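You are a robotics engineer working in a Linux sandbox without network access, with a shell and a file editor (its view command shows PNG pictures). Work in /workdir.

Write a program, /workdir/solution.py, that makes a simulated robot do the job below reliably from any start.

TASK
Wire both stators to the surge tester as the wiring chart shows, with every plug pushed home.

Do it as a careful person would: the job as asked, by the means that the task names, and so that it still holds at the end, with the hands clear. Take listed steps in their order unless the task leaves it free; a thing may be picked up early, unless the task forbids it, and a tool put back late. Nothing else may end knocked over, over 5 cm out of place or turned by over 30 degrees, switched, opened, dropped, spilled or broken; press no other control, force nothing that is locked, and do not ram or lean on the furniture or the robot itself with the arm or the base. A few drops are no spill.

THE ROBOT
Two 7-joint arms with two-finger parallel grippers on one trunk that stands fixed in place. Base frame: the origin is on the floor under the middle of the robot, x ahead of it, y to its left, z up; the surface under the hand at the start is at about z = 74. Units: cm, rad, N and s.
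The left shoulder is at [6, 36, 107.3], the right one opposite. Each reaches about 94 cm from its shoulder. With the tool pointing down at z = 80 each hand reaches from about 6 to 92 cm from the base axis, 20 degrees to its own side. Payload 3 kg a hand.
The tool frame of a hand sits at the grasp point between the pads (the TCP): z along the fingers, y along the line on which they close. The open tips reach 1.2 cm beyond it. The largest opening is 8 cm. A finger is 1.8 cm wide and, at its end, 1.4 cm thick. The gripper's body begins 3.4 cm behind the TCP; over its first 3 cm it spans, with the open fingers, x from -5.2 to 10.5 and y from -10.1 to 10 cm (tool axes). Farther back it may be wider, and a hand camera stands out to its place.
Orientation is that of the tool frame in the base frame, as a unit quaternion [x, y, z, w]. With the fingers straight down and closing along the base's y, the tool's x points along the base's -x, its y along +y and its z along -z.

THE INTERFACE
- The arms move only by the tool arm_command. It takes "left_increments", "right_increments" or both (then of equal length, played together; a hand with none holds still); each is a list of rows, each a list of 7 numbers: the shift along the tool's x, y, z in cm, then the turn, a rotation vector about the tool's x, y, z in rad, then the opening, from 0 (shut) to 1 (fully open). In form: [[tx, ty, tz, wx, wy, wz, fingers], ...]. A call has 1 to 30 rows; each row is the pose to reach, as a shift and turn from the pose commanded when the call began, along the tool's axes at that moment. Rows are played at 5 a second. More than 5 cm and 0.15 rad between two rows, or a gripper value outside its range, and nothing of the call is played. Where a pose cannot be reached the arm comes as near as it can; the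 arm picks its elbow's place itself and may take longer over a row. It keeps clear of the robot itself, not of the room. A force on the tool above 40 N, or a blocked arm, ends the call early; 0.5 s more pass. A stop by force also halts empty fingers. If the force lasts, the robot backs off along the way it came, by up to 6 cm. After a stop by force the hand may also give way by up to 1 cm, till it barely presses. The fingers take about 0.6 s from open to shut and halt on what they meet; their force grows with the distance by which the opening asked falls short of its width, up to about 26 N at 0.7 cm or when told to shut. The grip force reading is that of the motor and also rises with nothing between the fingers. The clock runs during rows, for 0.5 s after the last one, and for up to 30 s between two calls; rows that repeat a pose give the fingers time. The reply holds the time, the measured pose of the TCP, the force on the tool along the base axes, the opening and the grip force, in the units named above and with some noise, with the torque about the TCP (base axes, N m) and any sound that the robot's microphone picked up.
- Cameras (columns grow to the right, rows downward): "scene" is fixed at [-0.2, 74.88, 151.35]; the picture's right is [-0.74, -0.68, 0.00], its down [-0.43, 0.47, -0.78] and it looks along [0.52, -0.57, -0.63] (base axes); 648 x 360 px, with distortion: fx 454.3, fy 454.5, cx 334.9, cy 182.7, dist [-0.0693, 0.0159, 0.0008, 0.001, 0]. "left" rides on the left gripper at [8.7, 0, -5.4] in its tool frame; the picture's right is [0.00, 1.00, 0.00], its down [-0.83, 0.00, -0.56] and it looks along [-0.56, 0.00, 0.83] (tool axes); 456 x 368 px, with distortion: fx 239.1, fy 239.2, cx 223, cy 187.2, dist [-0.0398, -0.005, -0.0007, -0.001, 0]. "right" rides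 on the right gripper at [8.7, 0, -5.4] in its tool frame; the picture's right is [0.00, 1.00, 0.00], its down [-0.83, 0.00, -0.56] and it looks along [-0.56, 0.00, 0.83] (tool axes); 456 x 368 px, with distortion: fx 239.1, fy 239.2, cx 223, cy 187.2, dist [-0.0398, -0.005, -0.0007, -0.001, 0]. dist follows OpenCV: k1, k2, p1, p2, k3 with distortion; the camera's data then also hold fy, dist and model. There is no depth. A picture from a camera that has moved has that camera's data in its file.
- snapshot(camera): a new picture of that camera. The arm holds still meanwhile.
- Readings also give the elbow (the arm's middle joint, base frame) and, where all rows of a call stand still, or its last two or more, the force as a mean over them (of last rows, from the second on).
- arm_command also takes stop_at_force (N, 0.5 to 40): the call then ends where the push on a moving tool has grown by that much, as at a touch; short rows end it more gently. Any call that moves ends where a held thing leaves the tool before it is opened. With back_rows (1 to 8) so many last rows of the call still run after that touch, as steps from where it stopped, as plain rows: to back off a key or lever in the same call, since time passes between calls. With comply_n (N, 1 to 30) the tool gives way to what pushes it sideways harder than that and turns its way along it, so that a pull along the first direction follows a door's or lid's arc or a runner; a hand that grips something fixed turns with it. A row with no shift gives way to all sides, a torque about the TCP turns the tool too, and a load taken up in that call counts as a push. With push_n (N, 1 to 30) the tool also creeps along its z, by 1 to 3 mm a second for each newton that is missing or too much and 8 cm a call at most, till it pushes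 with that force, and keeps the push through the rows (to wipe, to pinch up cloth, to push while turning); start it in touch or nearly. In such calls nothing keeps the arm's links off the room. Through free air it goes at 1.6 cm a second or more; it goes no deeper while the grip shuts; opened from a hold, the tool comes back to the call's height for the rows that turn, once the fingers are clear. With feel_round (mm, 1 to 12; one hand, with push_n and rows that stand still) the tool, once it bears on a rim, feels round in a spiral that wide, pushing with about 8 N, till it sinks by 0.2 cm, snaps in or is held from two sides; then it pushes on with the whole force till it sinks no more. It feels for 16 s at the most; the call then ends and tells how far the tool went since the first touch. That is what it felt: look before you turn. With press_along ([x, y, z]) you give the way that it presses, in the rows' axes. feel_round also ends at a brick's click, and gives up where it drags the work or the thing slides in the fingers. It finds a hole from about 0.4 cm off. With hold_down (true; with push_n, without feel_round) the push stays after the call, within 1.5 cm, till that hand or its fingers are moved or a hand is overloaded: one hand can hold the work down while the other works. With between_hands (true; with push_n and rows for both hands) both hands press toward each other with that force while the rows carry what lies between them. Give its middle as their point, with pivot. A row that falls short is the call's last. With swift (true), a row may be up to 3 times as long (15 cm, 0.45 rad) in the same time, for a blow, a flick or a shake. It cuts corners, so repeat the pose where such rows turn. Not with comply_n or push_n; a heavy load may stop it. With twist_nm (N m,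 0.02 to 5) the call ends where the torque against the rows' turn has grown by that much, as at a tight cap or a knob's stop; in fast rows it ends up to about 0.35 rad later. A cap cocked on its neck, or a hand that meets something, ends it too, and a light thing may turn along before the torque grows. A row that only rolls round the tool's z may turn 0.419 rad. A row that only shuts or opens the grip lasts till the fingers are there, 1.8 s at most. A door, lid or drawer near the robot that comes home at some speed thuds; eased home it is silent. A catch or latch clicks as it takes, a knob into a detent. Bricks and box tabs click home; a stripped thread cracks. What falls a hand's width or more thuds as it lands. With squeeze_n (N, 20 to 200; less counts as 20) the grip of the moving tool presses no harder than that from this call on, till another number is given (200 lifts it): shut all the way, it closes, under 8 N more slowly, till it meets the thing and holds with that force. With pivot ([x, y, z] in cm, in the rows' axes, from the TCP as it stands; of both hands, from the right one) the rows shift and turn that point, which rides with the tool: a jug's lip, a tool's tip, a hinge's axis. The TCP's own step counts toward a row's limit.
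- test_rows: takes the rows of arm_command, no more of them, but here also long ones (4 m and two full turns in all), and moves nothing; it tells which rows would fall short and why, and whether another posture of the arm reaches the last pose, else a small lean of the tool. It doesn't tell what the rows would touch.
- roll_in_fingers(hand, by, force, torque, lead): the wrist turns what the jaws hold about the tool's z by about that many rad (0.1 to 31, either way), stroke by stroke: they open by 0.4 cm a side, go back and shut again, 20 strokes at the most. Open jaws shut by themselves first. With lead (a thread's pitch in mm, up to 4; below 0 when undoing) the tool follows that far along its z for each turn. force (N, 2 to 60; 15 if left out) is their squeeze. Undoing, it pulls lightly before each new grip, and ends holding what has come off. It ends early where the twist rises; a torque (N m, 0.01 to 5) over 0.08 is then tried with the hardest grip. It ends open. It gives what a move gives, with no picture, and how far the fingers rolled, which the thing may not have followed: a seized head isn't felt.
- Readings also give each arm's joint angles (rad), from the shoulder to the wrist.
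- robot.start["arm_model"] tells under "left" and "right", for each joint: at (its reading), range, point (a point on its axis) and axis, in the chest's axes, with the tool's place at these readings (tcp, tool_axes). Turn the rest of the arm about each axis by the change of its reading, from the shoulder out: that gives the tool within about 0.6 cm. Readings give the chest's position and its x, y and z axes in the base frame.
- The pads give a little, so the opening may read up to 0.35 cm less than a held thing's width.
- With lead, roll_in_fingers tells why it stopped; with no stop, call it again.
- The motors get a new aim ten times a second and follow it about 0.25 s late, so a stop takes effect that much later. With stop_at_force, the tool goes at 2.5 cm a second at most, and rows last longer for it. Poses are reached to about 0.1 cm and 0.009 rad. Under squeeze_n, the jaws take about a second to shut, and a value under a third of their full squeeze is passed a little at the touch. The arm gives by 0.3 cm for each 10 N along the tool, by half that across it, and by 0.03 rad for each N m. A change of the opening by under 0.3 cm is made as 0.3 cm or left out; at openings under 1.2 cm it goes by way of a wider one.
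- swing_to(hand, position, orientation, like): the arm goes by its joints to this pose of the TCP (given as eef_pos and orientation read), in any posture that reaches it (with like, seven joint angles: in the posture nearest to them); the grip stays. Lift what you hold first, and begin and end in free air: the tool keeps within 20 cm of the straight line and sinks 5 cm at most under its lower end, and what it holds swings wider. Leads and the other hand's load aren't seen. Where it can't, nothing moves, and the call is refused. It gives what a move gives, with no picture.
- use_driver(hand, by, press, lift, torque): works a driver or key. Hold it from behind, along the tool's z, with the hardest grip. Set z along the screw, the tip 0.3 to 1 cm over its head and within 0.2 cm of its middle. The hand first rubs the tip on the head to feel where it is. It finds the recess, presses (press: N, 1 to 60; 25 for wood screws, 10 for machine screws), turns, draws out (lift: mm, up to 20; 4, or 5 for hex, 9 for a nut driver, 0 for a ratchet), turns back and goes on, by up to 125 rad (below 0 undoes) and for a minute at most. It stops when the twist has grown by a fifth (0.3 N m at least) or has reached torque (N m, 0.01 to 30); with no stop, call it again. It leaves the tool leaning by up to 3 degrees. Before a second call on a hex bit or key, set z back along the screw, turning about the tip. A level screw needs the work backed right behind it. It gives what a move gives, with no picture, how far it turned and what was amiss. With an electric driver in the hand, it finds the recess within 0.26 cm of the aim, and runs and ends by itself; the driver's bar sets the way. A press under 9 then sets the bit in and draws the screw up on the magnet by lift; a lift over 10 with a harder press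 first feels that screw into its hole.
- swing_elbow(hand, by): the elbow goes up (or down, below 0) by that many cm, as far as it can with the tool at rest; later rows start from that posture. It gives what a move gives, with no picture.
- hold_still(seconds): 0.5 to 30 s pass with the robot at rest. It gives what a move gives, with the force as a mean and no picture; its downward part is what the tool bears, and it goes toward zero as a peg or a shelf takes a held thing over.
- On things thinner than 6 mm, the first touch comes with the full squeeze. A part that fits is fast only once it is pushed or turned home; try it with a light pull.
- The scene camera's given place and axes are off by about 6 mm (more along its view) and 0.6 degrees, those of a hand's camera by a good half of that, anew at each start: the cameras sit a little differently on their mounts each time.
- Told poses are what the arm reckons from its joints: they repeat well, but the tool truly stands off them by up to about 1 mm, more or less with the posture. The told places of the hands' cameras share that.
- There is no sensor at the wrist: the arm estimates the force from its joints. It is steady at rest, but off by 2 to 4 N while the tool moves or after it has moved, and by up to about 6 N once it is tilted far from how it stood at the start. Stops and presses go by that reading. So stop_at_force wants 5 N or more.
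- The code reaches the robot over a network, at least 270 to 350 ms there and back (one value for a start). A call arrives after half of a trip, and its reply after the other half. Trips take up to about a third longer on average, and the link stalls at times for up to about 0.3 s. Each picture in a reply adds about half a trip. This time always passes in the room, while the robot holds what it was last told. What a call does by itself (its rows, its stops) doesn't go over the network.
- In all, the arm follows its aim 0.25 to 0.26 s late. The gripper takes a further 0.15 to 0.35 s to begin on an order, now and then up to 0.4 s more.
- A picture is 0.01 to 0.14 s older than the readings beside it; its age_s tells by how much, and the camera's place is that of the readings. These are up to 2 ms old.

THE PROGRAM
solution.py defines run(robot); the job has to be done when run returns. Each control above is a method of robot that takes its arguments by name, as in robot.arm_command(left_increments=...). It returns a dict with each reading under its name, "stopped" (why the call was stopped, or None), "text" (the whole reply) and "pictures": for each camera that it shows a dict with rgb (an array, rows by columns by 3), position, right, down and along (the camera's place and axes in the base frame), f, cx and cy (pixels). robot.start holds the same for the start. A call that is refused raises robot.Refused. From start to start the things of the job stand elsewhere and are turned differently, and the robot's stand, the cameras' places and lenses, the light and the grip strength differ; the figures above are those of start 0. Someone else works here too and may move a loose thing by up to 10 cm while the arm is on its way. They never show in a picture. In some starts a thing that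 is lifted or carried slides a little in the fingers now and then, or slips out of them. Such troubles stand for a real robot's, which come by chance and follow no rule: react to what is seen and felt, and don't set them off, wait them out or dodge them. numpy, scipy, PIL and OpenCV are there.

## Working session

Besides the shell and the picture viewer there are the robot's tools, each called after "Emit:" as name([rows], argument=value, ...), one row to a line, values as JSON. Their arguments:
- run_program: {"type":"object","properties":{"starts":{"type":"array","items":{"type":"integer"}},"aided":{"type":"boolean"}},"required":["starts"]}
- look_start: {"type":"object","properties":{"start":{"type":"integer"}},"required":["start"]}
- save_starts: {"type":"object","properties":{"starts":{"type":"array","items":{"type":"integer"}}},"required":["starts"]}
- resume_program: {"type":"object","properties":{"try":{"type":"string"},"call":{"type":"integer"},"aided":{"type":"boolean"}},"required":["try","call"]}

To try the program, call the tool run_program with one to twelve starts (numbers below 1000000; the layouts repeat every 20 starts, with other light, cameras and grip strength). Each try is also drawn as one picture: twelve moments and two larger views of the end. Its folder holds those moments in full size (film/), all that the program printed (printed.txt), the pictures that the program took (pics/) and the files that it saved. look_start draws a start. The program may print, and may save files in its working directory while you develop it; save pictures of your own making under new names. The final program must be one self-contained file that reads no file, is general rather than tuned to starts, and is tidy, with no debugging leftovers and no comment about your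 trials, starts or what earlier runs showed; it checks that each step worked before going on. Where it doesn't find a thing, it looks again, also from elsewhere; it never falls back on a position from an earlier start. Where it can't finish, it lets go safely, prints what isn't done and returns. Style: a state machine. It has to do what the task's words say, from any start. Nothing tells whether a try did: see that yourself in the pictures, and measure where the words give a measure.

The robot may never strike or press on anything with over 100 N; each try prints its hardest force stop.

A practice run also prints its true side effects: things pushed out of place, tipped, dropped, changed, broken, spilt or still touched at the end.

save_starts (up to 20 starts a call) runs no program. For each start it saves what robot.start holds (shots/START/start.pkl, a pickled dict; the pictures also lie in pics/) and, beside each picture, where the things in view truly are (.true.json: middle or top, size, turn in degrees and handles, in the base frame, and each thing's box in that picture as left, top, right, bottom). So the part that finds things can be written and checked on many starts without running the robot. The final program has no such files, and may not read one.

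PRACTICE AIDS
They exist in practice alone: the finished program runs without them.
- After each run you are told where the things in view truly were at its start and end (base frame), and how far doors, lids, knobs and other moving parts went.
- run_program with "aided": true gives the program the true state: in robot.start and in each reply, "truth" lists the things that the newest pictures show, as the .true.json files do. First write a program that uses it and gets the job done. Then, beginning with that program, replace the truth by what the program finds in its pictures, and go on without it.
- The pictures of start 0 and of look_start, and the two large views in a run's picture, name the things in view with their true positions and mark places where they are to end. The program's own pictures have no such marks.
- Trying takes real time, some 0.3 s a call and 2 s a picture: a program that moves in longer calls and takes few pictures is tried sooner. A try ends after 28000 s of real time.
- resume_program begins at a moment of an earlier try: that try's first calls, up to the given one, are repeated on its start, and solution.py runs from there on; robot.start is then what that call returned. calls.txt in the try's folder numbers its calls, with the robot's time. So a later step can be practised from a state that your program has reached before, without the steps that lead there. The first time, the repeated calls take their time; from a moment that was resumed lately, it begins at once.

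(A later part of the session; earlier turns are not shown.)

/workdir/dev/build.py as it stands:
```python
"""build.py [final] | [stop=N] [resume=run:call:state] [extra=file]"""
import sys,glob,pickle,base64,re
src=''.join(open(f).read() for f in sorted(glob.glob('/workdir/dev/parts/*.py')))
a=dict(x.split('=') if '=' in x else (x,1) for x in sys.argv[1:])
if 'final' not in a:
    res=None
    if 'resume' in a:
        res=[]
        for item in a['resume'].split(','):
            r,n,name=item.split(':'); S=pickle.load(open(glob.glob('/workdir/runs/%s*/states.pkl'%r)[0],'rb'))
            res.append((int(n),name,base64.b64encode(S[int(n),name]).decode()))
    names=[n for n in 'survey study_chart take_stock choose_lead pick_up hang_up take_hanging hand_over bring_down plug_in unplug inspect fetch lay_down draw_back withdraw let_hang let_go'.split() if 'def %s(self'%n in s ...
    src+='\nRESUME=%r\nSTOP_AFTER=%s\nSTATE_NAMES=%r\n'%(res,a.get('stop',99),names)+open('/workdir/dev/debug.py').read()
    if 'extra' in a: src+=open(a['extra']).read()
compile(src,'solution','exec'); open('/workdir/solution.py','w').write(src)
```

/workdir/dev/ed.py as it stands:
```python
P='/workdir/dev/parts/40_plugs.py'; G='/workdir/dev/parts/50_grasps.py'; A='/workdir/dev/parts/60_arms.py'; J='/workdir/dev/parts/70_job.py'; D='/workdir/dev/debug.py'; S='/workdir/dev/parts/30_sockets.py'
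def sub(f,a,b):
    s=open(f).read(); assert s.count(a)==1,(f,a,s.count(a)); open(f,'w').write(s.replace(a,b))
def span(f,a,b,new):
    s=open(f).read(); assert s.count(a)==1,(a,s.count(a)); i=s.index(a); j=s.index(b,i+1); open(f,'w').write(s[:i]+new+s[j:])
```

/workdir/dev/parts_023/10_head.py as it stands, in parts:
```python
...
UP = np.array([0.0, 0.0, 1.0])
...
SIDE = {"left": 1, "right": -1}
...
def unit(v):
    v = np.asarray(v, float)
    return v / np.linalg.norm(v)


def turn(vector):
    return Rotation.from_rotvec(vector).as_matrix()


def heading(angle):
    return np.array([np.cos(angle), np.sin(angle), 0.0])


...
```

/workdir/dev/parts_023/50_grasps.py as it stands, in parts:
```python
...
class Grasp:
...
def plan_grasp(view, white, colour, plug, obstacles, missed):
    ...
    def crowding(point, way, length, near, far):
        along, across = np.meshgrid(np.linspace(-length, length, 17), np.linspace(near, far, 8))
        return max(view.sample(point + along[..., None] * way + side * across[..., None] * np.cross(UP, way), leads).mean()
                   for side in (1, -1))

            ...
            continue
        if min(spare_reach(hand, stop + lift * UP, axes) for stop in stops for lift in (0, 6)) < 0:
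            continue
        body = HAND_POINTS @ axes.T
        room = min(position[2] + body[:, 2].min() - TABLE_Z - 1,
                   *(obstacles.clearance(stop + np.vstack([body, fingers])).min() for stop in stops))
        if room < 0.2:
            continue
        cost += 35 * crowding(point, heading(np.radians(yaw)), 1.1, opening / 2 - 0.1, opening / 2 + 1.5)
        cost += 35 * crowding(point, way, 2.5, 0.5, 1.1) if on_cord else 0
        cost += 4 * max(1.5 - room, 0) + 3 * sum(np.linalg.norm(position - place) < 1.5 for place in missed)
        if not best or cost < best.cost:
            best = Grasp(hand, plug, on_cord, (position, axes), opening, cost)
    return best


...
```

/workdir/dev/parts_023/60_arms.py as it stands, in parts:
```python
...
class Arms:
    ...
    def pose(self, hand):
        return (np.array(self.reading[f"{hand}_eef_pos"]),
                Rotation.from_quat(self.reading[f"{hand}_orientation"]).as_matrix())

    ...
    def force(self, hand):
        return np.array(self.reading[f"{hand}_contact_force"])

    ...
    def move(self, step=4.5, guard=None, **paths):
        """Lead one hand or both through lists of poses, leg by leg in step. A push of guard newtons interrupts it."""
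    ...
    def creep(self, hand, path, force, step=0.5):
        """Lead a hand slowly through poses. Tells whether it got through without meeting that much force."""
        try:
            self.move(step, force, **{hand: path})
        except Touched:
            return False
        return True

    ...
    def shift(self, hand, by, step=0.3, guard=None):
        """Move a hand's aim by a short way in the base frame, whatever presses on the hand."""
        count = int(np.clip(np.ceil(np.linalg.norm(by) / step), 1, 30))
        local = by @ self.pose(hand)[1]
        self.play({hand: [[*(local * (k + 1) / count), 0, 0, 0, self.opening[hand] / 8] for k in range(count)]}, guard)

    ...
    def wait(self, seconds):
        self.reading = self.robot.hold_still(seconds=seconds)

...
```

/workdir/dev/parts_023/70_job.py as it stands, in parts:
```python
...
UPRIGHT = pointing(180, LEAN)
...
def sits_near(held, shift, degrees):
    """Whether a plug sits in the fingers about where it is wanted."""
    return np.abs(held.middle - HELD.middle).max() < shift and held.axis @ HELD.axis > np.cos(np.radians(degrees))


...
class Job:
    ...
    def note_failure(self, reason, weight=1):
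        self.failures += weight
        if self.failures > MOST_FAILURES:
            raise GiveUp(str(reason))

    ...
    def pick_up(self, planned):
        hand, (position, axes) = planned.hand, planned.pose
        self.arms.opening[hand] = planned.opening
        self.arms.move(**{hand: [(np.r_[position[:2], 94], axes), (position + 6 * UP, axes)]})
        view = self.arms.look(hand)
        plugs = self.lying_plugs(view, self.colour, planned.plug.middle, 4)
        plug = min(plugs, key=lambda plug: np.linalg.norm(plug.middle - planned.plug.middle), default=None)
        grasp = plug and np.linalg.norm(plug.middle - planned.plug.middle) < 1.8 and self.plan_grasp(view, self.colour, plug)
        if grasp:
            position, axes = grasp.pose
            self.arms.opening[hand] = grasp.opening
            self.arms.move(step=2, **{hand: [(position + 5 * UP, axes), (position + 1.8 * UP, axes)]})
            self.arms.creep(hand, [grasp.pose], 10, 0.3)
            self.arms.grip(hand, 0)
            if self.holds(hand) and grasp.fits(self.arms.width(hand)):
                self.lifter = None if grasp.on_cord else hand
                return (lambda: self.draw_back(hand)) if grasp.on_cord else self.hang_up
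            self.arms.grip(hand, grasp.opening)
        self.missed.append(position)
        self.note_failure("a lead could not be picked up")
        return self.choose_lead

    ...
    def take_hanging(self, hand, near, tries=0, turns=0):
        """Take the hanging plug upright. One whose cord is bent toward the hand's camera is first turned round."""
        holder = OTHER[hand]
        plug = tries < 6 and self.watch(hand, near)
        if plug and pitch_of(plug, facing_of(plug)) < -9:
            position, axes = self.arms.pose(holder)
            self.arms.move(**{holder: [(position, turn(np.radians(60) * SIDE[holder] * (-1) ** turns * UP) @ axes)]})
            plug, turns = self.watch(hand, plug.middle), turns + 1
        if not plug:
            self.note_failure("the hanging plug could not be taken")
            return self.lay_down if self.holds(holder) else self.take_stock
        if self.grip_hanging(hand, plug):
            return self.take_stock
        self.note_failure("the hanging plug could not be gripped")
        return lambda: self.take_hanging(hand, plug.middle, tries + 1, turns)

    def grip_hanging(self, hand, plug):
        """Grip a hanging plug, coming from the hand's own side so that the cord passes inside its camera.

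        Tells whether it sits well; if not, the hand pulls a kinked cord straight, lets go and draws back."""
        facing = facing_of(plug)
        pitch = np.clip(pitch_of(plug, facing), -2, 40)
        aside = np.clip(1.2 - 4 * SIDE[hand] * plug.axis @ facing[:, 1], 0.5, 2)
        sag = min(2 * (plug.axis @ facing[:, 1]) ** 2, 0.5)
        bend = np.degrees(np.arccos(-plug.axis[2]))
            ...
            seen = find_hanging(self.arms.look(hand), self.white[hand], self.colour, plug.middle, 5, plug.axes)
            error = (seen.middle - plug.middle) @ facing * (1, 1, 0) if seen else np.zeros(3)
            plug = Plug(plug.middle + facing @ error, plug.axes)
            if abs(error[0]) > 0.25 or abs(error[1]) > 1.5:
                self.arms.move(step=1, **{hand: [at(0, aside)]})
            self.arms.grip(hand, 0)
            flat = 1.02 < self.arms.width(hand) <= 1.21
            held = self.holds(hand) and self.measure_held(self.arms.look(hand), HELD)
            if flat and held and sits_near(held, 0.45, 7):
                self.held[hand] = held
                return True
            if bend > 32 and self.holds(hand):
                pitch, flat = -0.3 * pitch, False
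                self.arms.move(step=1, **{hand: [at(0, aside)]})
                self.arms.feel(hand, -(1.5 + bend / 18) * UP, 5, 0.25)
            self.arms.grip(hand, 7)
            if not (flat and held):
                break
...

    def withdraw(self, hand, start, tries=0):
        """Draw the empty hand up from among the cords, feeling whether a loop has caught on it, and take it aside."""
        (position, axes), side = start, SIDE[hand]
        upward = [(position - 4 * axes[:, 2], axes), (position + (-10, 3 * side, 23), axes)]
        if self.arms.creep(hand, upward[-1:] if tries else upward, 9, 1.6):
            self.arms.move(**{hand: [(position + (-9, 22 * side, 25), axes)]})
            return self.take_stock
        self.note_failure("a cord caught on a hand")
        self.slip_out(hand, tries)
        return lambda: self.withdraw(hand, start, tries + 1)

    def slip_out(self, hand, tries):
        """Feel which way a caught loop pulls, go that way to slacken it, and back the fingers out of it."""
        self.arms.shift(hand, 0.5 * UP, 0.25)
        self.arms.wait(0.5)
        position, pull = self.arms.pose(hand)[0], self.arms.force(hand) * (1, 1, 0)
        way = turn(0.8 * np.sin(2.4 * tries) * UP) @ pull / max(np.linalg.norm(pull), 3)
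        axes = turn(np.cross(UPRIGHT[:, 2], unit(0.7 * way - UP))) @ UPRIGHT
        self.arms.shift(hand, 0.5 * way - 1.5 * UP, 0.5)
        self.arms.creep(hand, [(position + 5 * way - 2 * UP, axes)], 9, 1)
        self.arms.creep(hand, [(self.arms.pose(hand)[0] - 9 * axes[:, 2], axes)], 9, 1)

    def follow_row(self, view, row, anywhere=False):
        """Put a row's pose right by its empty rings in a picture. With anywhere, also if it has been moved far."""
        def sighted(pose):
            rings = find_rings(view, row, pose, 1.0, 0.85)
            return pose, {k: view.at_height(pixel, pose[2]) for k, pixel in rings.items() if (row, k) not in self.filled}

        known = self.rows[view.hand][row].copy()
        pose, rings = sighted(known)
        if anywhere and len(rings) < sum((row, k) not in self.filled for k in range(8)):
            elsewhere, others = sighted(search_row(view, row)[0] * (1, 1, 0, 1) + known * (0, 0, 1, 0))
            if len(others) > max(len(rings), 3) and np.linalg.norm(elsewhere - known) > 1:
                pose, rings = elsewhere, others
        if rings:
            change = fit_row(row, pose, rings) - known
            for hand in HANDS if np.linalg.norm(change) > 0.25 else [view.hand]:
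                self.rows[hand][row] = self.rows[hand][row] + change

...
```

```bash
cd /workdir/dev; python3 - <<'E'
from ed import *
sub(G,'''        cost += 35 * crowding(point, heading(np.radians(yaw)), 1.1, opening / 2 - 0.1, opening / 2 + 1.5)
''','''        underneath = crowding(point, heading(np.radians(yaw)), 1.1, opening / 2 - 0.1, opening / 2 + 1.5)
        cost += 35 * underneath + 400 * underneath ** 2
''')
sub(J,'''        self.arms.move(**{hand: [(np.r_[position[:2], 94], axes), (position + 6 * UP, axes)]})
''','''        height = 6 + 0.7 * planned.on_cord * np.linalg.norm(position - planned.plug.middle)
        self.arms.move(**{hand: [(np.r_[position[:2], 94], axes), (position + height * UP, axes)]})
''')
span(J,'    def withdraw(self','    def follow_row','''    def withdraw(self, hand, start, tries=0):
        """Draw the empty hand up from among the cords and take it aside, feeling whether a loop has caught on it."""
        (position, axes), side = start, SIDE[hand]
        path = [(position + way, axes) for way in (-4 * axes[:, 2], (-10, 3 * side, 23), (-9, 22 * side, 25))]
        if self.arms.creep(hand, path[1:] if tries else path, 9, 1.6):
            return self.take_stock
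        self.note_failure("a cord caught on a hand")
        self.slip_out(hand, position[2] + 5, tries)
        return lambda: self.withdraw(hand, start, tries + 1)

    def slip_out(self, hand, lowest, tries):
        """Feel which way a caught loop pulls, go that way to slacken it, and back the fingers out of it."""
        self.arms.shift(hand, 0.5 * UP, 0.25)
        self.arms.wait(0.5)
        position, pull = self.arms.pose(hand)[0], self.arms.force(hand) * (1, 1, 0)
        way = turn(0.8 * np.sin(2.4 * tries) * UP) @ pull / max(np.linalg.norm(pull), 5)
        axes = turn(np.cross(UPRIGHT[:, 2], unit(0.7 * way - UP))) @ UPRIGHT
        self.arms.shift(hand, -0.8 * UP, 0.4)
        self.arms.creep(hand, [(np.r_[position[:2], max(position[2] - 2.5, lowest)] + 5 * way, axes)], 9, 1)
        self.arms.creep(hand, [(self.arms.pose(hand)[0] - 9 * axes[:, 2], axes)], 9, 1)

''')
sub(J,'if self.grip_hanging(hand, plug):','if self.grip_hanging(hand, plug, np.interp(tries, (1, 4), (1, 1.6))):')
sub(J,'def grip_hanging(self, hand, plug):','def grip_hanging(self, hand, plug, leeway):')
sub(J,'''            if flat and held and sits_near(held, 0.45, 7):
                self.held''','''            if flat and held and sits_near(held, 0.45 * leeway, 7 * leeway):
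                self.held''')
E
python3 t_crowd.py 023_start45 023_start50 023_start51 023_start55; cat t_opt2.py | head -30; awk '$1>=674 && $1<=682' ../runs/023_start55/log.txt | cut -c1-200
```

```text
023_start45 785 green planned 1 2.5 | cord 0 cost 0.3 crowd 0.024 | ('1.02', '76.43')
023_start50 120 red planned 1 2.3 | cord 1 cost 2.3 crowd 0.000 | ('0.25', '75.22')
023_start50 305 red planned 0 1.4 | cord 0 cost 2.1 crowd 0.020 | ('1.08', '75.62')
023_start50 409 yellow planned 0 1.2 | cord 0 cost 0.3 crowd 0.002 | ('1.08', '75.42')
023_start55 469 yellow planned 1 2.5 |  | None
023_start55 478 yellow planned 1 2.6 | cord 1 cost 5.5 crowd 0.000 | None
023_start55 487 yellow planned 1 3.8 |  | None
023_start55 496 yellow planned 0 4.2 | cord 1 cost 9.6 crowd 0.013 | ('0.0', '76.44')
023_start55 509 yellow planned 0 2.2 | cord 0 cost 4.2 crowd 0.058 | ('0.0', '76.46')
023_start55 522 yellow planned 1 3.6 | cord 0 cost 0.8 crowd 0.004 | None
023_start55 797 yellow planned 1 5.5 | cord 0 cost 1.0 crowd 0.014 | None
023_start55 806 yellow planned 0 5.6 | cord 1 cost 8.9 crowd 0.072 | ('1.09', '75.6')
from t_opt import *
for k in range(20):
    j=Job(types.SimpleNamespace(start={'left_gripper_width':8,'right_gripper_width':8})); j.wiring=W; j.chart=CH[k][0]; s=''
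    for h in HANDS:
        v=views(k,h)[0]; j.white[h]=white_of(k,h,v); j.rows[h]=dict(zip(SOCKETS,ROWS[k]))
        o=sorted(j.options(v),key=lambda x:x[0]); seen=[]
        for c,l,g in o:
            if l[2] not in seen: seen.append(l[2]); s+=' %s%.1f%s'%(l[2][0],c,'c' if g.on_cord else '')
        s+='  |'
    print(k,s)
674 1374    heard snap
674 1374    press 23  tip [ 0.09 -0.02 -1.78] F [-1.8  1.3 21.7] None
675 1376    press 23  tip [ 0.09 -0.02 -1.78] F [-0.3 -0.3 22.5] None
676 1377    INSERT (5, 6, 'blue') miss [0. 0. 0.] depth 1.78 True F [ 2.8 -3.5  8.8] None
677 1379    grip left 2.4 -> 2.43 0.1 [ 68.54 -15.73  81.48] F [ 0.  -1.2  1.6]
677 1379 STATE withdraw (5, 6, 'blue')
678 1387    SHORT left [ 2.6  -0.71 -6.58] 1 deg goal [ 58.54 -12.73 104.48] [0.998, 0.559, -0.267, 1.644, -0.257, 0.663, -2.173] : row 13 (row 13: the arm would meet the other arm; short by 0.5 cm an
679 1390 STATE take_stock (5, 6, 'blue')
680 1391 STATE plug_in (5, 6, 'blue')
682 1393    pic c682_right
682 1393    row fixture [5] [-0.05  0.07  0.    0.  ]
```

```bash
cd /workdir/dev; python3 t_opt2.py; python3 build.py; python3 names.py | grep -v -E "unused local|SPY|JOB|\[\]"
```

```text
0  r0.0 y3.0 b6.0 g9.0  | r0.0 g3.0 y4.6c b6.1  |
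1  r0.0 y3.0 b6.0 g9.0  | r0.0 y3.0 b6.0 g9.0  |
2  r0.0 y3.7 b6.0 g7.0  | r0.0 y3.0 b6.0 g9.0  |
3  r0.0 y3.0 b6.0 g9.0  | r0.0 y3.0 b6.0 g9.0  |
4  r0.0 y3.4 b6.0 g9.0  | b0.0 y3.0 r5.1c g9.0  |
5  r0.0 y3.4 b6.0 g12.1c  | r0.0 y3.0 b6.0 g9.0  |
6  r0.0 y3.0 b6.0 g9.0  | r0.0 y3.0 b6.0 g9.0  |
7  r0.0 g3.0 b6.0 y7.9  | r0.0 y3.0 b6.0 g9.0  |
8  r0.0 y3.0 b6.0 g9.0  | r0.0 g3.0 y5.5 b6.0  |
9  r0.0 y3.0 b6.0 g9.0  | y0.0 b0.6c r6.1c g9.0  |
10  y3.0 g6.0 b10.4  | r0.0 y3.0 g3.8 b6.0  |
11  r0.0 b2.8 y3.0 g9.0  | r0.0 y3.0 b6.0 g9.0  |
12  r0.0 y4.6 b6.0 g13.0c  | r0.0 y3.0 b6.0 g9.0  |
13  r0.0 y3.0 b6.0 g16.5  | r0.0 y3.0 b6.0 g9.0  |
14  r0.0 y3.0 g6.0 b16.0  | r0.0 g3.0 b6.0 y7.5  |
15  r0.0 y3.0 b6.0 g7.1  | r0.0 g3.0 b6.0 y7.3  |
16  r0.0 y3.0 b6.1 g9.0  | r0.0 y3.0 b6.0 g9.0  |
17  r0.0 y3.0 b6.0 g9.0  | r0.0 y3.0 b6.0 g9.0  |
18  r0.0 y3.0 b6.0 g9.0  | r0.0 y3.0 b6.0 g9.0  |
19  r0.0 y3.3 b6.0 g14.9  | r0.0 y3.0 b6.0 g9.0  |
unused globals ['run', '_init']
```

Emit:
run_program(starts=[43,49,57,54,42,44,47,48])

```text
start 43: the program ran to its end; ended at 1741 s after 790 calls; force stops 0; side effects: none; picture: runs/024_start43/film.png
truly, at the start (base frame, cm): red test lead middle [42.0, 21.6, 74.3]; red plug middle [42.7, 10.0, 74.6], turned 105.0 degrees; red plug middle [46.6, 11.0, 74.6], turned 107.0 degrees; red test lead middle [59.9, -48.4, 74.3]; red plug middle [57.8, -37.0, 74.6], turned 93.0 degrees; red plug middle [61.8, -37.0, 74.6], turned 93.0 degrees; yellow test lead middle [52.9, -48.6, 74.3]; yellow plug middle [50.5, -37.2, 74.6], turned 98.0 degrees; yellow plug middle [54.5, -37.0, 74.6], turned 88.0 degrees; yellow test lead middle [74.1, 22.0, 74.3]; yellow plug middle [69.9, 11.2, 74.6], turned 83.0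 degrees; yellow plug middle [73.8, 10.4, 74.6], turned 75.0 degrees; blue test lead middle [73.7, -51.9, 74.3]; blue plug middle [71.6, -40.5, 74.6], turned 83.0 degrees; blue plug middle [75.6, -40.5, 74.6], turned 95.0 degrees; blue test lead middle [54.0, 19.8, 74.3]
truly, at the end (base frame, cm): red test lead middle [61.6, 1.0, 80.7]; red plug middle [63.7, -2.2, 80.1], turned 90.0 degrees; red plug middle [56.3, -1.9, 81.1], turned -87.0 degrees; red test lead middle [62.1, -14.4, 83.0]; red plug middle [63.7, -6.0, 80.1], turned 93.0 degrees; red plug middle [55.5, -18.3, 81.1], turned -89.0 degrees; yellow test lead middle [55.3, -15.9, 83.3]; yellow plug middle [55.3, -22.1, 81.1], turned -88.0 degrees; yellow plug middle [63.7, -13.6, 80.1], turned 88.0 degrees; yellow test lead middle [56.4, -11.2, 82.2]; yellow plug middle [56.1, -5.7, 81.1], turned -92.0 degrees; yellow plug middle [63.7, -9.8, 80.1], turned 94.0 degrees; blue test lead middle [54.8, -21.6, 83.5]; blue plug middle [55.1, -25.9, 81.1], turned -89.0 degrees; blue plug middle [63.7, -21.2, 80.1], turned 90.0 degrees; blue test lead middle [55.2, -14.2, 82.0]
filled 16 real 2966

start 49: the program ran to its end; ended at 1926 s after 880 calls; force stops 0; side effects: none; picture: runs/024_start49/film.png
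truly, at the start (base frame, cm): red test lead middle [56.1, 32.8, 74.3]; red plug middle [54.3, 21.3, 74.6], turned 93.0 degrees; red plug middle [58.3, 21.4, 74.6], turned 95.0 degrees; red test lead middle [69.2, -42.1, 74.6]; red plug middle [67.4, -30.3, 74.6], turned -117.0 degrees; red plug middle [72.6, -31.0, 74.6], turned -100.0 degrees; yellow test lead middle [64.5, -42.1, 74.3]; yellow plug middle [60.6, -31.2, 74.6], turned 108.0 degrees; yellow plug middle [64.5, -30.5, 74.6], turned 94.0 degrees; yellow test lead middle [81.3, 28.3, 74.3]; yellow plug middle [76.6, 17.7, 74.6], turned 81.0 degrees; yellow plug middle [80.5, 16.7, 74.6], turned 73.0 degrees; blue test lead middle [71.8, -40.1, 74.6]; blue plug middle [78.0, -30.6, 74.6], turned -39.0 degrees; blue plug middle [79.9, -31.9, 74.6], turned -27.0 degrees; blue test lead middle [62.3, 30.9, 74.3]
truly, at the end (base frame, cm): red test lead middle [65.4, 5.6, 83.4]; red plug middle [65.4, 8.9, 81.1], turned -92.0 degrees; red plug middle [72.9, 8.4, 80.1], turned 94.0 degrees; red test lead middle [70.5, -3.7, 84.9]; red plug middle [73.1, 4.6, 80.1], turned -89.0 degrees; red plug middle [65.4, -7.5, 81.1], turned 90.0 degrees; yellow test lead middle [65.5, -1.2, 82.0]; yellow plug middle [73.3, 0.8, 80.1], turned -92.0 degrees; yellow plug middle [65.4, 5.1, 81.1], turned 90.0 degrees; yellow test lead middle [65.0, -4.9, 82.0]; yellow plug middle [73.5, -3.0, 80.1], turned -89.0 degrees; yellow plug middle [65.4, -11.3, 81.1], turned 89.0 degrees; blue test lead middle [73.6, 0.2, 83.3]; blue plug middle [65.4, 1.3, 81.1], turned 94.0 degrees; blue plug middle [73.6, -6.8, 80.1], turned -87.0 degrees; blue test lead middle [65.7, -8.3, 82.8]
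filled 16 real 3454

start 57: the program ran to its end; ended at 2065 s after 940 calls; force stops 0; side effects: none; picture: runs/024_start57/film.png
truly, at the start (base frame, cm): red test lead middle [47.7, 27.8, 75.3]; red plug middle [46.1, 16.2, 74.6], turned 175.0 degrees; red plug middle [51.2, 17.1, 74.6], turned -161.0 degrees; red test lead middle [67.1, -44.3, 74.3]; red plug middle [64.0, -33.1, 74.6], turned 98.0 degrees; red plug middle [68.0, -32.7, 74.6], turned 98.0 degrees; yellow test lead middle [59.9, -46.0, 74.3]; yellow plug middle [55.5, -35.2, 74.6], turned 108.0 degrees; yellow plug middle [59.5, -34.4, 74.6], turned 98.0 degrees; yellow test lead middle [77.3, 28.9, 74.3]; yellow plug middle [72.8, 18.2, 74.6], turned 82.0 degrees; yellow plug middle [76.6, 17.3, 74.6], turned 74.0 degrees; blue test lead middle [74.6, -47.5, 74.3]; blue plug middle [76.1, -36.0, 74.6], turned 66.0 degrees; blue plug middle [79.9, -37.2, 74.6], turned 78.0 degrees; blue test lead middle [56.2, 24.5, 74.3]
truly, at the end (base frame, cm): red test lead middle [66.5, 8.3, 83.0]; red plug middle [60.4, 3.9, 81.1], turned -176.0 degrees; red plug middle [68.1, 2.3, 80.1], turned 178.0 degrees; red test lead middle [60.2, -5.2, 82.6]; red plug middle [60.3, -12.5, 81.1], turned -89.0 degrees; red plug middle [68.2, -1.5, 80.1], turned 84.0 degrees; yellow test lead middle [61.0, -8.2, 82.8]; yellow plug middle [60.3, -16.3, 81.1], turned -88.0 degrees; yellow plug middle [68.4, -9.1, 80.1], turned 81.0 degrees; yellow test lead middle [59.5, -5.1, 82.7]; yellow plug middle [60.4, 0.1, 81.1], turned -94.0 degrees; yellow plug middle [68.3, -5.3, 80.1], turned 106.0 degrees; blue test lead middle [66.5, -22.2, 82.4]; blue plug middle [68.7, -16.7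, 80.1], turned 91.0 degrees; blue plug middle [60.3, -20.1, 81.1], turned -91.0 degrees; blue test lead middle [62.2, -9.5, 84.0]
filled 16 real 4357

start 54: the program ran to its end; ended at 1820 s after 814 calls; force stops 0; side effects: none; picture: runs/024_start54/film.png
truly, at the start (base frame, cm): red test lead middle [47.1, 35.0, 74.3]; red plug middle [45.0, 23.6, 74.6], turned 91.0 degrees; red plug middle [49.0, 23.6, 74.6], turned 93.0 degrees; red test lead middle [61.2, -36.0, 74.4]; red plug middle [64.5, -25.2, 74.6], turned -19.0 degrees; red plug middle [68.3, -26.6, 74.6], turned -16.0 degrees; yellow test lead middle [57.9, -38.5, 74.3]; yellow plug middle [54.7, -28.0, 74.6], turned 65.0 degrees; yellow plug middle [59.1, -26.3, 74.6], turned -87.0 degrees; yellow test lead middle [71.1, 35.4, 74.3]; yellow plug middle [72.2, 23.9, 74.6], turned 110.0 degrees; yellow plug middle [76.0, 24.9, 74.6], turned 102.0 degrees; blue test lead middle [79.8, -35.1, 74.3]; blue plug middle [74.9, -24.5, 74.6], turned 98.0 degrees; blue plug middle [78.8, -23.5, 74.6], turned 110.0 degrees; blue test lead middle [58.1, 34.1, 74.3]
truly, at the end (base frame, cm): red test lead middle [68.7, 1.5, 82.9]; red plug middle [60.4, -2.5, 81.1], turned 87.0 degrees; red plug middle [69.2, 10.2, 80.1], turned -92.0 degrees; red test lead middle [66.7, 18.8, 84.0]; red plug middle [60.4, 13.9, 81.1], turned 94.0 degrees; red plug middle [69.4, 14.0, 80.1], turned -88.0 degrees; yellow test lead middle [68.1, 12.6, 85.7]; yellow plug middle [60.3, 10.1, 81.1], turned 93.0 degrees; yellow plug middle [69.1, 6.4, 80.1], turned -89.0 degrees; yellow test lead middle [67.8, -5.2, 83.7]; yellow plug middle [60.3, -6.3, 81.1], turned 88.0 degrees; yellow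 plug middle [68.9, 2.6, 80.1], turned -92.0 degrees; blue test lead middle [59.7, -4.5, 84.9]; blue plug middle [60.4, -10.1, 81.1], turned -89.0 degrees; blue plug middle [68.5, -5.0, 80.1], turned 89.0 degrees; blue test lead middle [60.3, 2.1, 83.7]
filled 16 real 3269

start 42: the program ran to its end; ended at 1755 s after 820 calls; force stops 0; side effects: none; picture: runs/024_start42/film.png
truly, at the start (base frame, cm): red test lead middle [30.4, 28.6, 74.1]; red plug middle [34.3, 17.6, 74.6], turned -155.0 degrees; red plug middle [37.8, 19.6, 74.6], turned -159.0 degrees; red test lead middle [55.1, -40.3, 74.3]; red plug middle [54.3, -28.7, 74.6], turned 84.0 degrees; red plug middle [58.3, -29.2, 74.6], turned 85.0 degrees; yellow test lead middle [48.7, -40.9, 74.3]; yellow plug middle [45.3, -29.8, 74.6], turned 106.0 degrees; yellow plug middle [49.3, -29.3, 74.6], turned 96.0 degrees; yellow test lead middle [69.8, 29.2, 74.3]; yellow plug middle [68.0, 17.8, 74.6], turned 96.0 degrees; yellow plug middle [72.0, 17.9, 74.6], turned 88.0 degrees; blue test lead middle [61.6, -43.0, 74.3]; blue plug middle [63.3, -31.6, 74.6], turned 65.0 degrees; blue plug middle [67.1, -32.8, 74.6], turned 77.0 degrees; blue test lead middle [51.9, 32.4, 74.4]
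truly, at the end (base frame, cm): red test lead middle [58.5, -3.6, 83.1]; red plug middle [50.3, -7.5, 81.1], turned 87.0 degrees; red plug middle [58.5, 3.8, 80.1], turned -91.0 degrees; red test lead middle [56.9, 12.9, 84.2]; red plug middle [50.4, 8.9, 81.1], turned 97.0 degrees; red plug middle [58.4, 7.6, 80.1], turned -88.0 degrees; yellow test lead middle [49.9, -1.0, 82.8]; yellow plug middle [58.6, 0.0, 80.1], turned -91.0 degrees; yellow plug middle [50.4, 5.1, 81.1], turned 89.0 degrees; yellow test lead middle [49.9, -3.8, 83.2]; yellow plug middle [58.7, -3.8, 80.1], turned -91.0 degrees; yellow plug middle [50.4, -11.3, 81.1], turned 91.0 degrees; blue test lead middle [50.1, -9.7, 83.9]; blue plug middle [50.4, -15.1, 81.1], turned -88.0 degrees; blue plug middle [58.9, -11.4, 80.1], turned 88.0 degrees; blue test lead middle [49.9, -4.2, 83.7]
filled 16 real 3161

start 44: the program ran to its end; ended at 1938 s after 868 calls; force stops 0; side effects: none; picture: runs/024_start44/film.png
truly, at the start (base frame, cm): red test lead middle [46.1, 33.2, 74.3]; red plug middle [41.1, 22.7, 74.6], turned 76.0 degrees; red plug middle [45.0, 21.7, 74.6], turned 78.0 degrees; red test lead middle [60.1, -38.8, 74.4]; red plug middle [58.8, -27.7, 74.6], turned 49.0 degrees; red plug middle [60.8, -27.1, 74.6], turned 20.0 degrees; yellow test lead middle [54.0, -33.8, 74.3]; yellow plug middle [51.7, -22.4, 74.6], turned 99.0 degrees; yellow plug middle [55.7, -22.3, 74.6], turned 87.0 degrees; yellow test lead middle [69.3, 40.0, 74.3]; yellow plug middle [66.6, 28.7, 74.6], turned 88.0 degrees; yellow plug middle [70.6, 28.4, 74.6], turned 83.0 degrees; blue test lead middle [64.9, -40.0, 74.4]; blue plug middle [67.2, -28.6, 74.6],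 turned 23.0 degrees; blue plug middle [70.4, -30.1, 74.6], turned 114.0 degrees; blue test lead middle [53.8, 35.7, 74.3]
truly, at the end (base frame, cm): red test lead middle [55.5, 10.7, 83.0]; red plug middle [55.4, 13.5, 81.1], turned -93.0 degrees; red plug middle [64.0, 13.3, 80.1], turned 96.0 degrees; red test lead middle [60.9, 1.7, 82.9]; red plug middle [64.1, 9.5, 80.1], turned 3.0 degrees; red plug middle [55.3, -2.9, 81.1], turned 0.0 degrees; yellow test lead middle [56.0, 3.2, 82.9]; yellow plug middle [64.0, 5.7, 80.1], turned -90.0 degrees; yellow plug middle [55.4, 9.7, 81.1], turned 88.0 degrees; yellow test lead middle [55.4, 1.7, 85.9]; yellow plug middle [64.0, 1.9, 80.1], turned -91.0 degrees; yellow plug middle [55.3, -6.7, 81.1], turned 91.0 degrees; blue test lead middle [62.3, 5.1, 83.7]; blue plug middle [55.4, 5.9, 81.1], turned 92.0 degrees; blue plug middle [64.0, -1.9, 80.1], turned -87.0 degrees; blue test lead middle [57.5, -3.0, 83.0]
filled 16 real 3656

start 47: the program ran to its end; ended at 1846 s after 808 calls; force stops 0; side effects: none; picture: runs/024_start47/film.png
truly, at the start (base frame, cm): red test lead middle [47.8, 41.6, 74.3]; red plug middle [45.5, 30.2, 74.6], turned 90.0 degrees; red plug middle [49.5, 30.1, 74.6], turned 92.0 degrees; red test lead middle [64.7, -33.6, 74.3]; red plug middle [63.3, -22.1, 74.6], turned 89.0 degrees; red plug middle [67.3, -22.3, 74.6], turned 90.0 degrees; yellow test lead middle [57.0, -33.9, 74.3]; yellow plug middle [56.0, -22.3, 74.6], turned 91.0 degrees; yellow plug middle [60.0, -22.7, 74.6], turned 81.0 degrees; yellow test lead middle [70.9, 39.5, 74.4]; yellow plug middle [74.0, 28.1, 74.6], turned -65.0 degrees; yellow plug middle [77.7, 30.3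, 74.6], turned -45.0 degrees; blue test lead middle [75.2, -28.3, 74.3]; blue plug middle [77.4, -16.9, 74.6], turned 62.0 degrees; blue plug middle [81.1, -18.3, 74.6], turned 74.0 degrees; blue test lead middle [56.5, 38.0, 74.3]
truly, at the end (base frame, cm): red test lead middle [65.4, 20.9, 80.6]; red plug middle [68.1, 17.6, 80.1], turned 93.0 degrees; red plug middle [59.4, 18.3, 81.1], turned -86.0 degrees; red test lead middle [66.8, 5.8, 82.1]; red plug middle [68.2, 13.8, 80.1], turned 96.0 degrees; red plug middle [60.0, 1.9, 81.1], turned -89.0 degrees; yellow test lead middle [67.4, 16.3, 83.5]; yellow plug middle [59.6, 14.5, 81.1], turned 93.0 degrees; yellow plug middle [68.4, 10.0, 80.1], turned -86.0 degrees; yellow test lead middle [59.7, 6.0, 83.6]; yellow plug middle [60.1, -1.9, 81.1], turned -89.0 degrees; yellow plug middle [68.5, 6.2, 80.1], turned 90.0 degrees; blue test lead middle [68.5, 9.8, 85.3]; blue plug middle [59.7, 10.7, 81.1], turned 92.0 degrees; blue plug middle [68.6, 2.4, 80.1], turned -89.0 degrees; blue test lead middle [61.2, 2.1, 84.7]
filled 16 real 3012

start 48: the program ran to its end; ended at 2163 s after 939 calls; force stops 0; side effects: none; picture: runs/024_start48/film.png
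truly, at the start (base frame, cm): red test lead middle [33.1, 38.2, 74.3]; red plug middle [33.9, 26.6, 74.6], turned 105.0 degrees; red plug middle [37.8, 27.6, 74.6], turned 108.0 degrees; red test lead middle [54.1, -40.1, 74.4]; red plug middle [54.6, -28.8, 74.6], turned -104.0 degrees; red plug middle [58.3, -29.1, 74.6], turned 87.0 degrees; yellow test lead middle [49.6, -33.7, 74.4]; yellow plug middle [46.5, -22.5, 74.6], turned 169.0 degrees; yellow plug middle [50.4, -22.2, 74.6], turned 174.0 degrees; yellow test lead middle [63.4, 36.7, 74.3]; yellow plug middle [63.4, 25.1, 74.6], turned 105.0 degrees; yellow plug middle [67.3, 25.8, 74.6], turned 97.0 degrees; blue test lead middle [69.0, -37.5, 74.3]; blue plug middle [65.9, -26.3, 74.6], turned 89.0 degrees; blue plug middle [69.9, -25.9, 74.6], turned 101.0 degrees; blue test lead middle [48.7, 36.7, 74.3]
truly, at the end (base frame, cm): red test lead middle [58.5, 2.1, 83.5]; red plug middle [50.6, -1.7, 81.1], turned 88.0 degrees; red plug middle [59.0, 9.6, 80.1], turned -92.0 degrees; red test lead middle [57.2, 18.7, 85.4]; red plug middle [50.6, 14.7, 81.1], turned 95.0 degrees; red plug middle [59.1, 13.4, 80.1], turned -88.0 degrees; yellow test lead middle [60.5, -38.0, 75.5]; yellow plug middle [53.3, -29.2, 74.6], turned -135.0 degrees; yellow plug middle [54.7, -28.2, 74.6], turned -149.0 degrees; yellow test lead middle [50.9, 5.6, 82.3]; yellow plug middle [50.6, 10.9, 81.1], turned -91.0 degrees; yellow plug middle [58.8, 5.8, 80.1], turned 95.0 degrees; blue test lead middle [49.8, -4.3, 83.2]; blue plug middle [50.7, -9.3, 81.1], turned -89.0 degrees; blue plug middle [58.4, -5.6, 80.1], turned 87.0 degrees; blue test lead middle [50.2, 1.5, 82.1]
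Not done: a lead could not be picked up
filled 14 real 3085
```

```bash
cd /workdir; ls; ls runs | tail -20; wc -l dev/parts/*.py; ls runs/024_start48; ls runs/024_start48/pics | wc -l
```

```text
dev
pics
runs
shots
solution.py
start0
019_start8
019_start9
020_start20
020_start25
020_start30
020_start31
021_start20
022_start30
023_start45
023_start50
023_start51
023_start55
024_start42
024_start43
024_start44
024_start47
024_start48
024_start49
024_start54
024_start57
   47 dev/parts/10_head.py
   59 dev/parts/20_camera.py
   97 dev/parts/30_sockets.py
   80 dev/parts/35_chart.py
  268 dev/parts/40_plugs.py
  120 dev/parts/50_grasps.py
  164 dev/parts/60_arms.py
  666 dev/parts/70_job.py
 1501 total
calls.txt
film
film.png
log.txt
pics
printed.txt
solution.py
states.pkl
552
```

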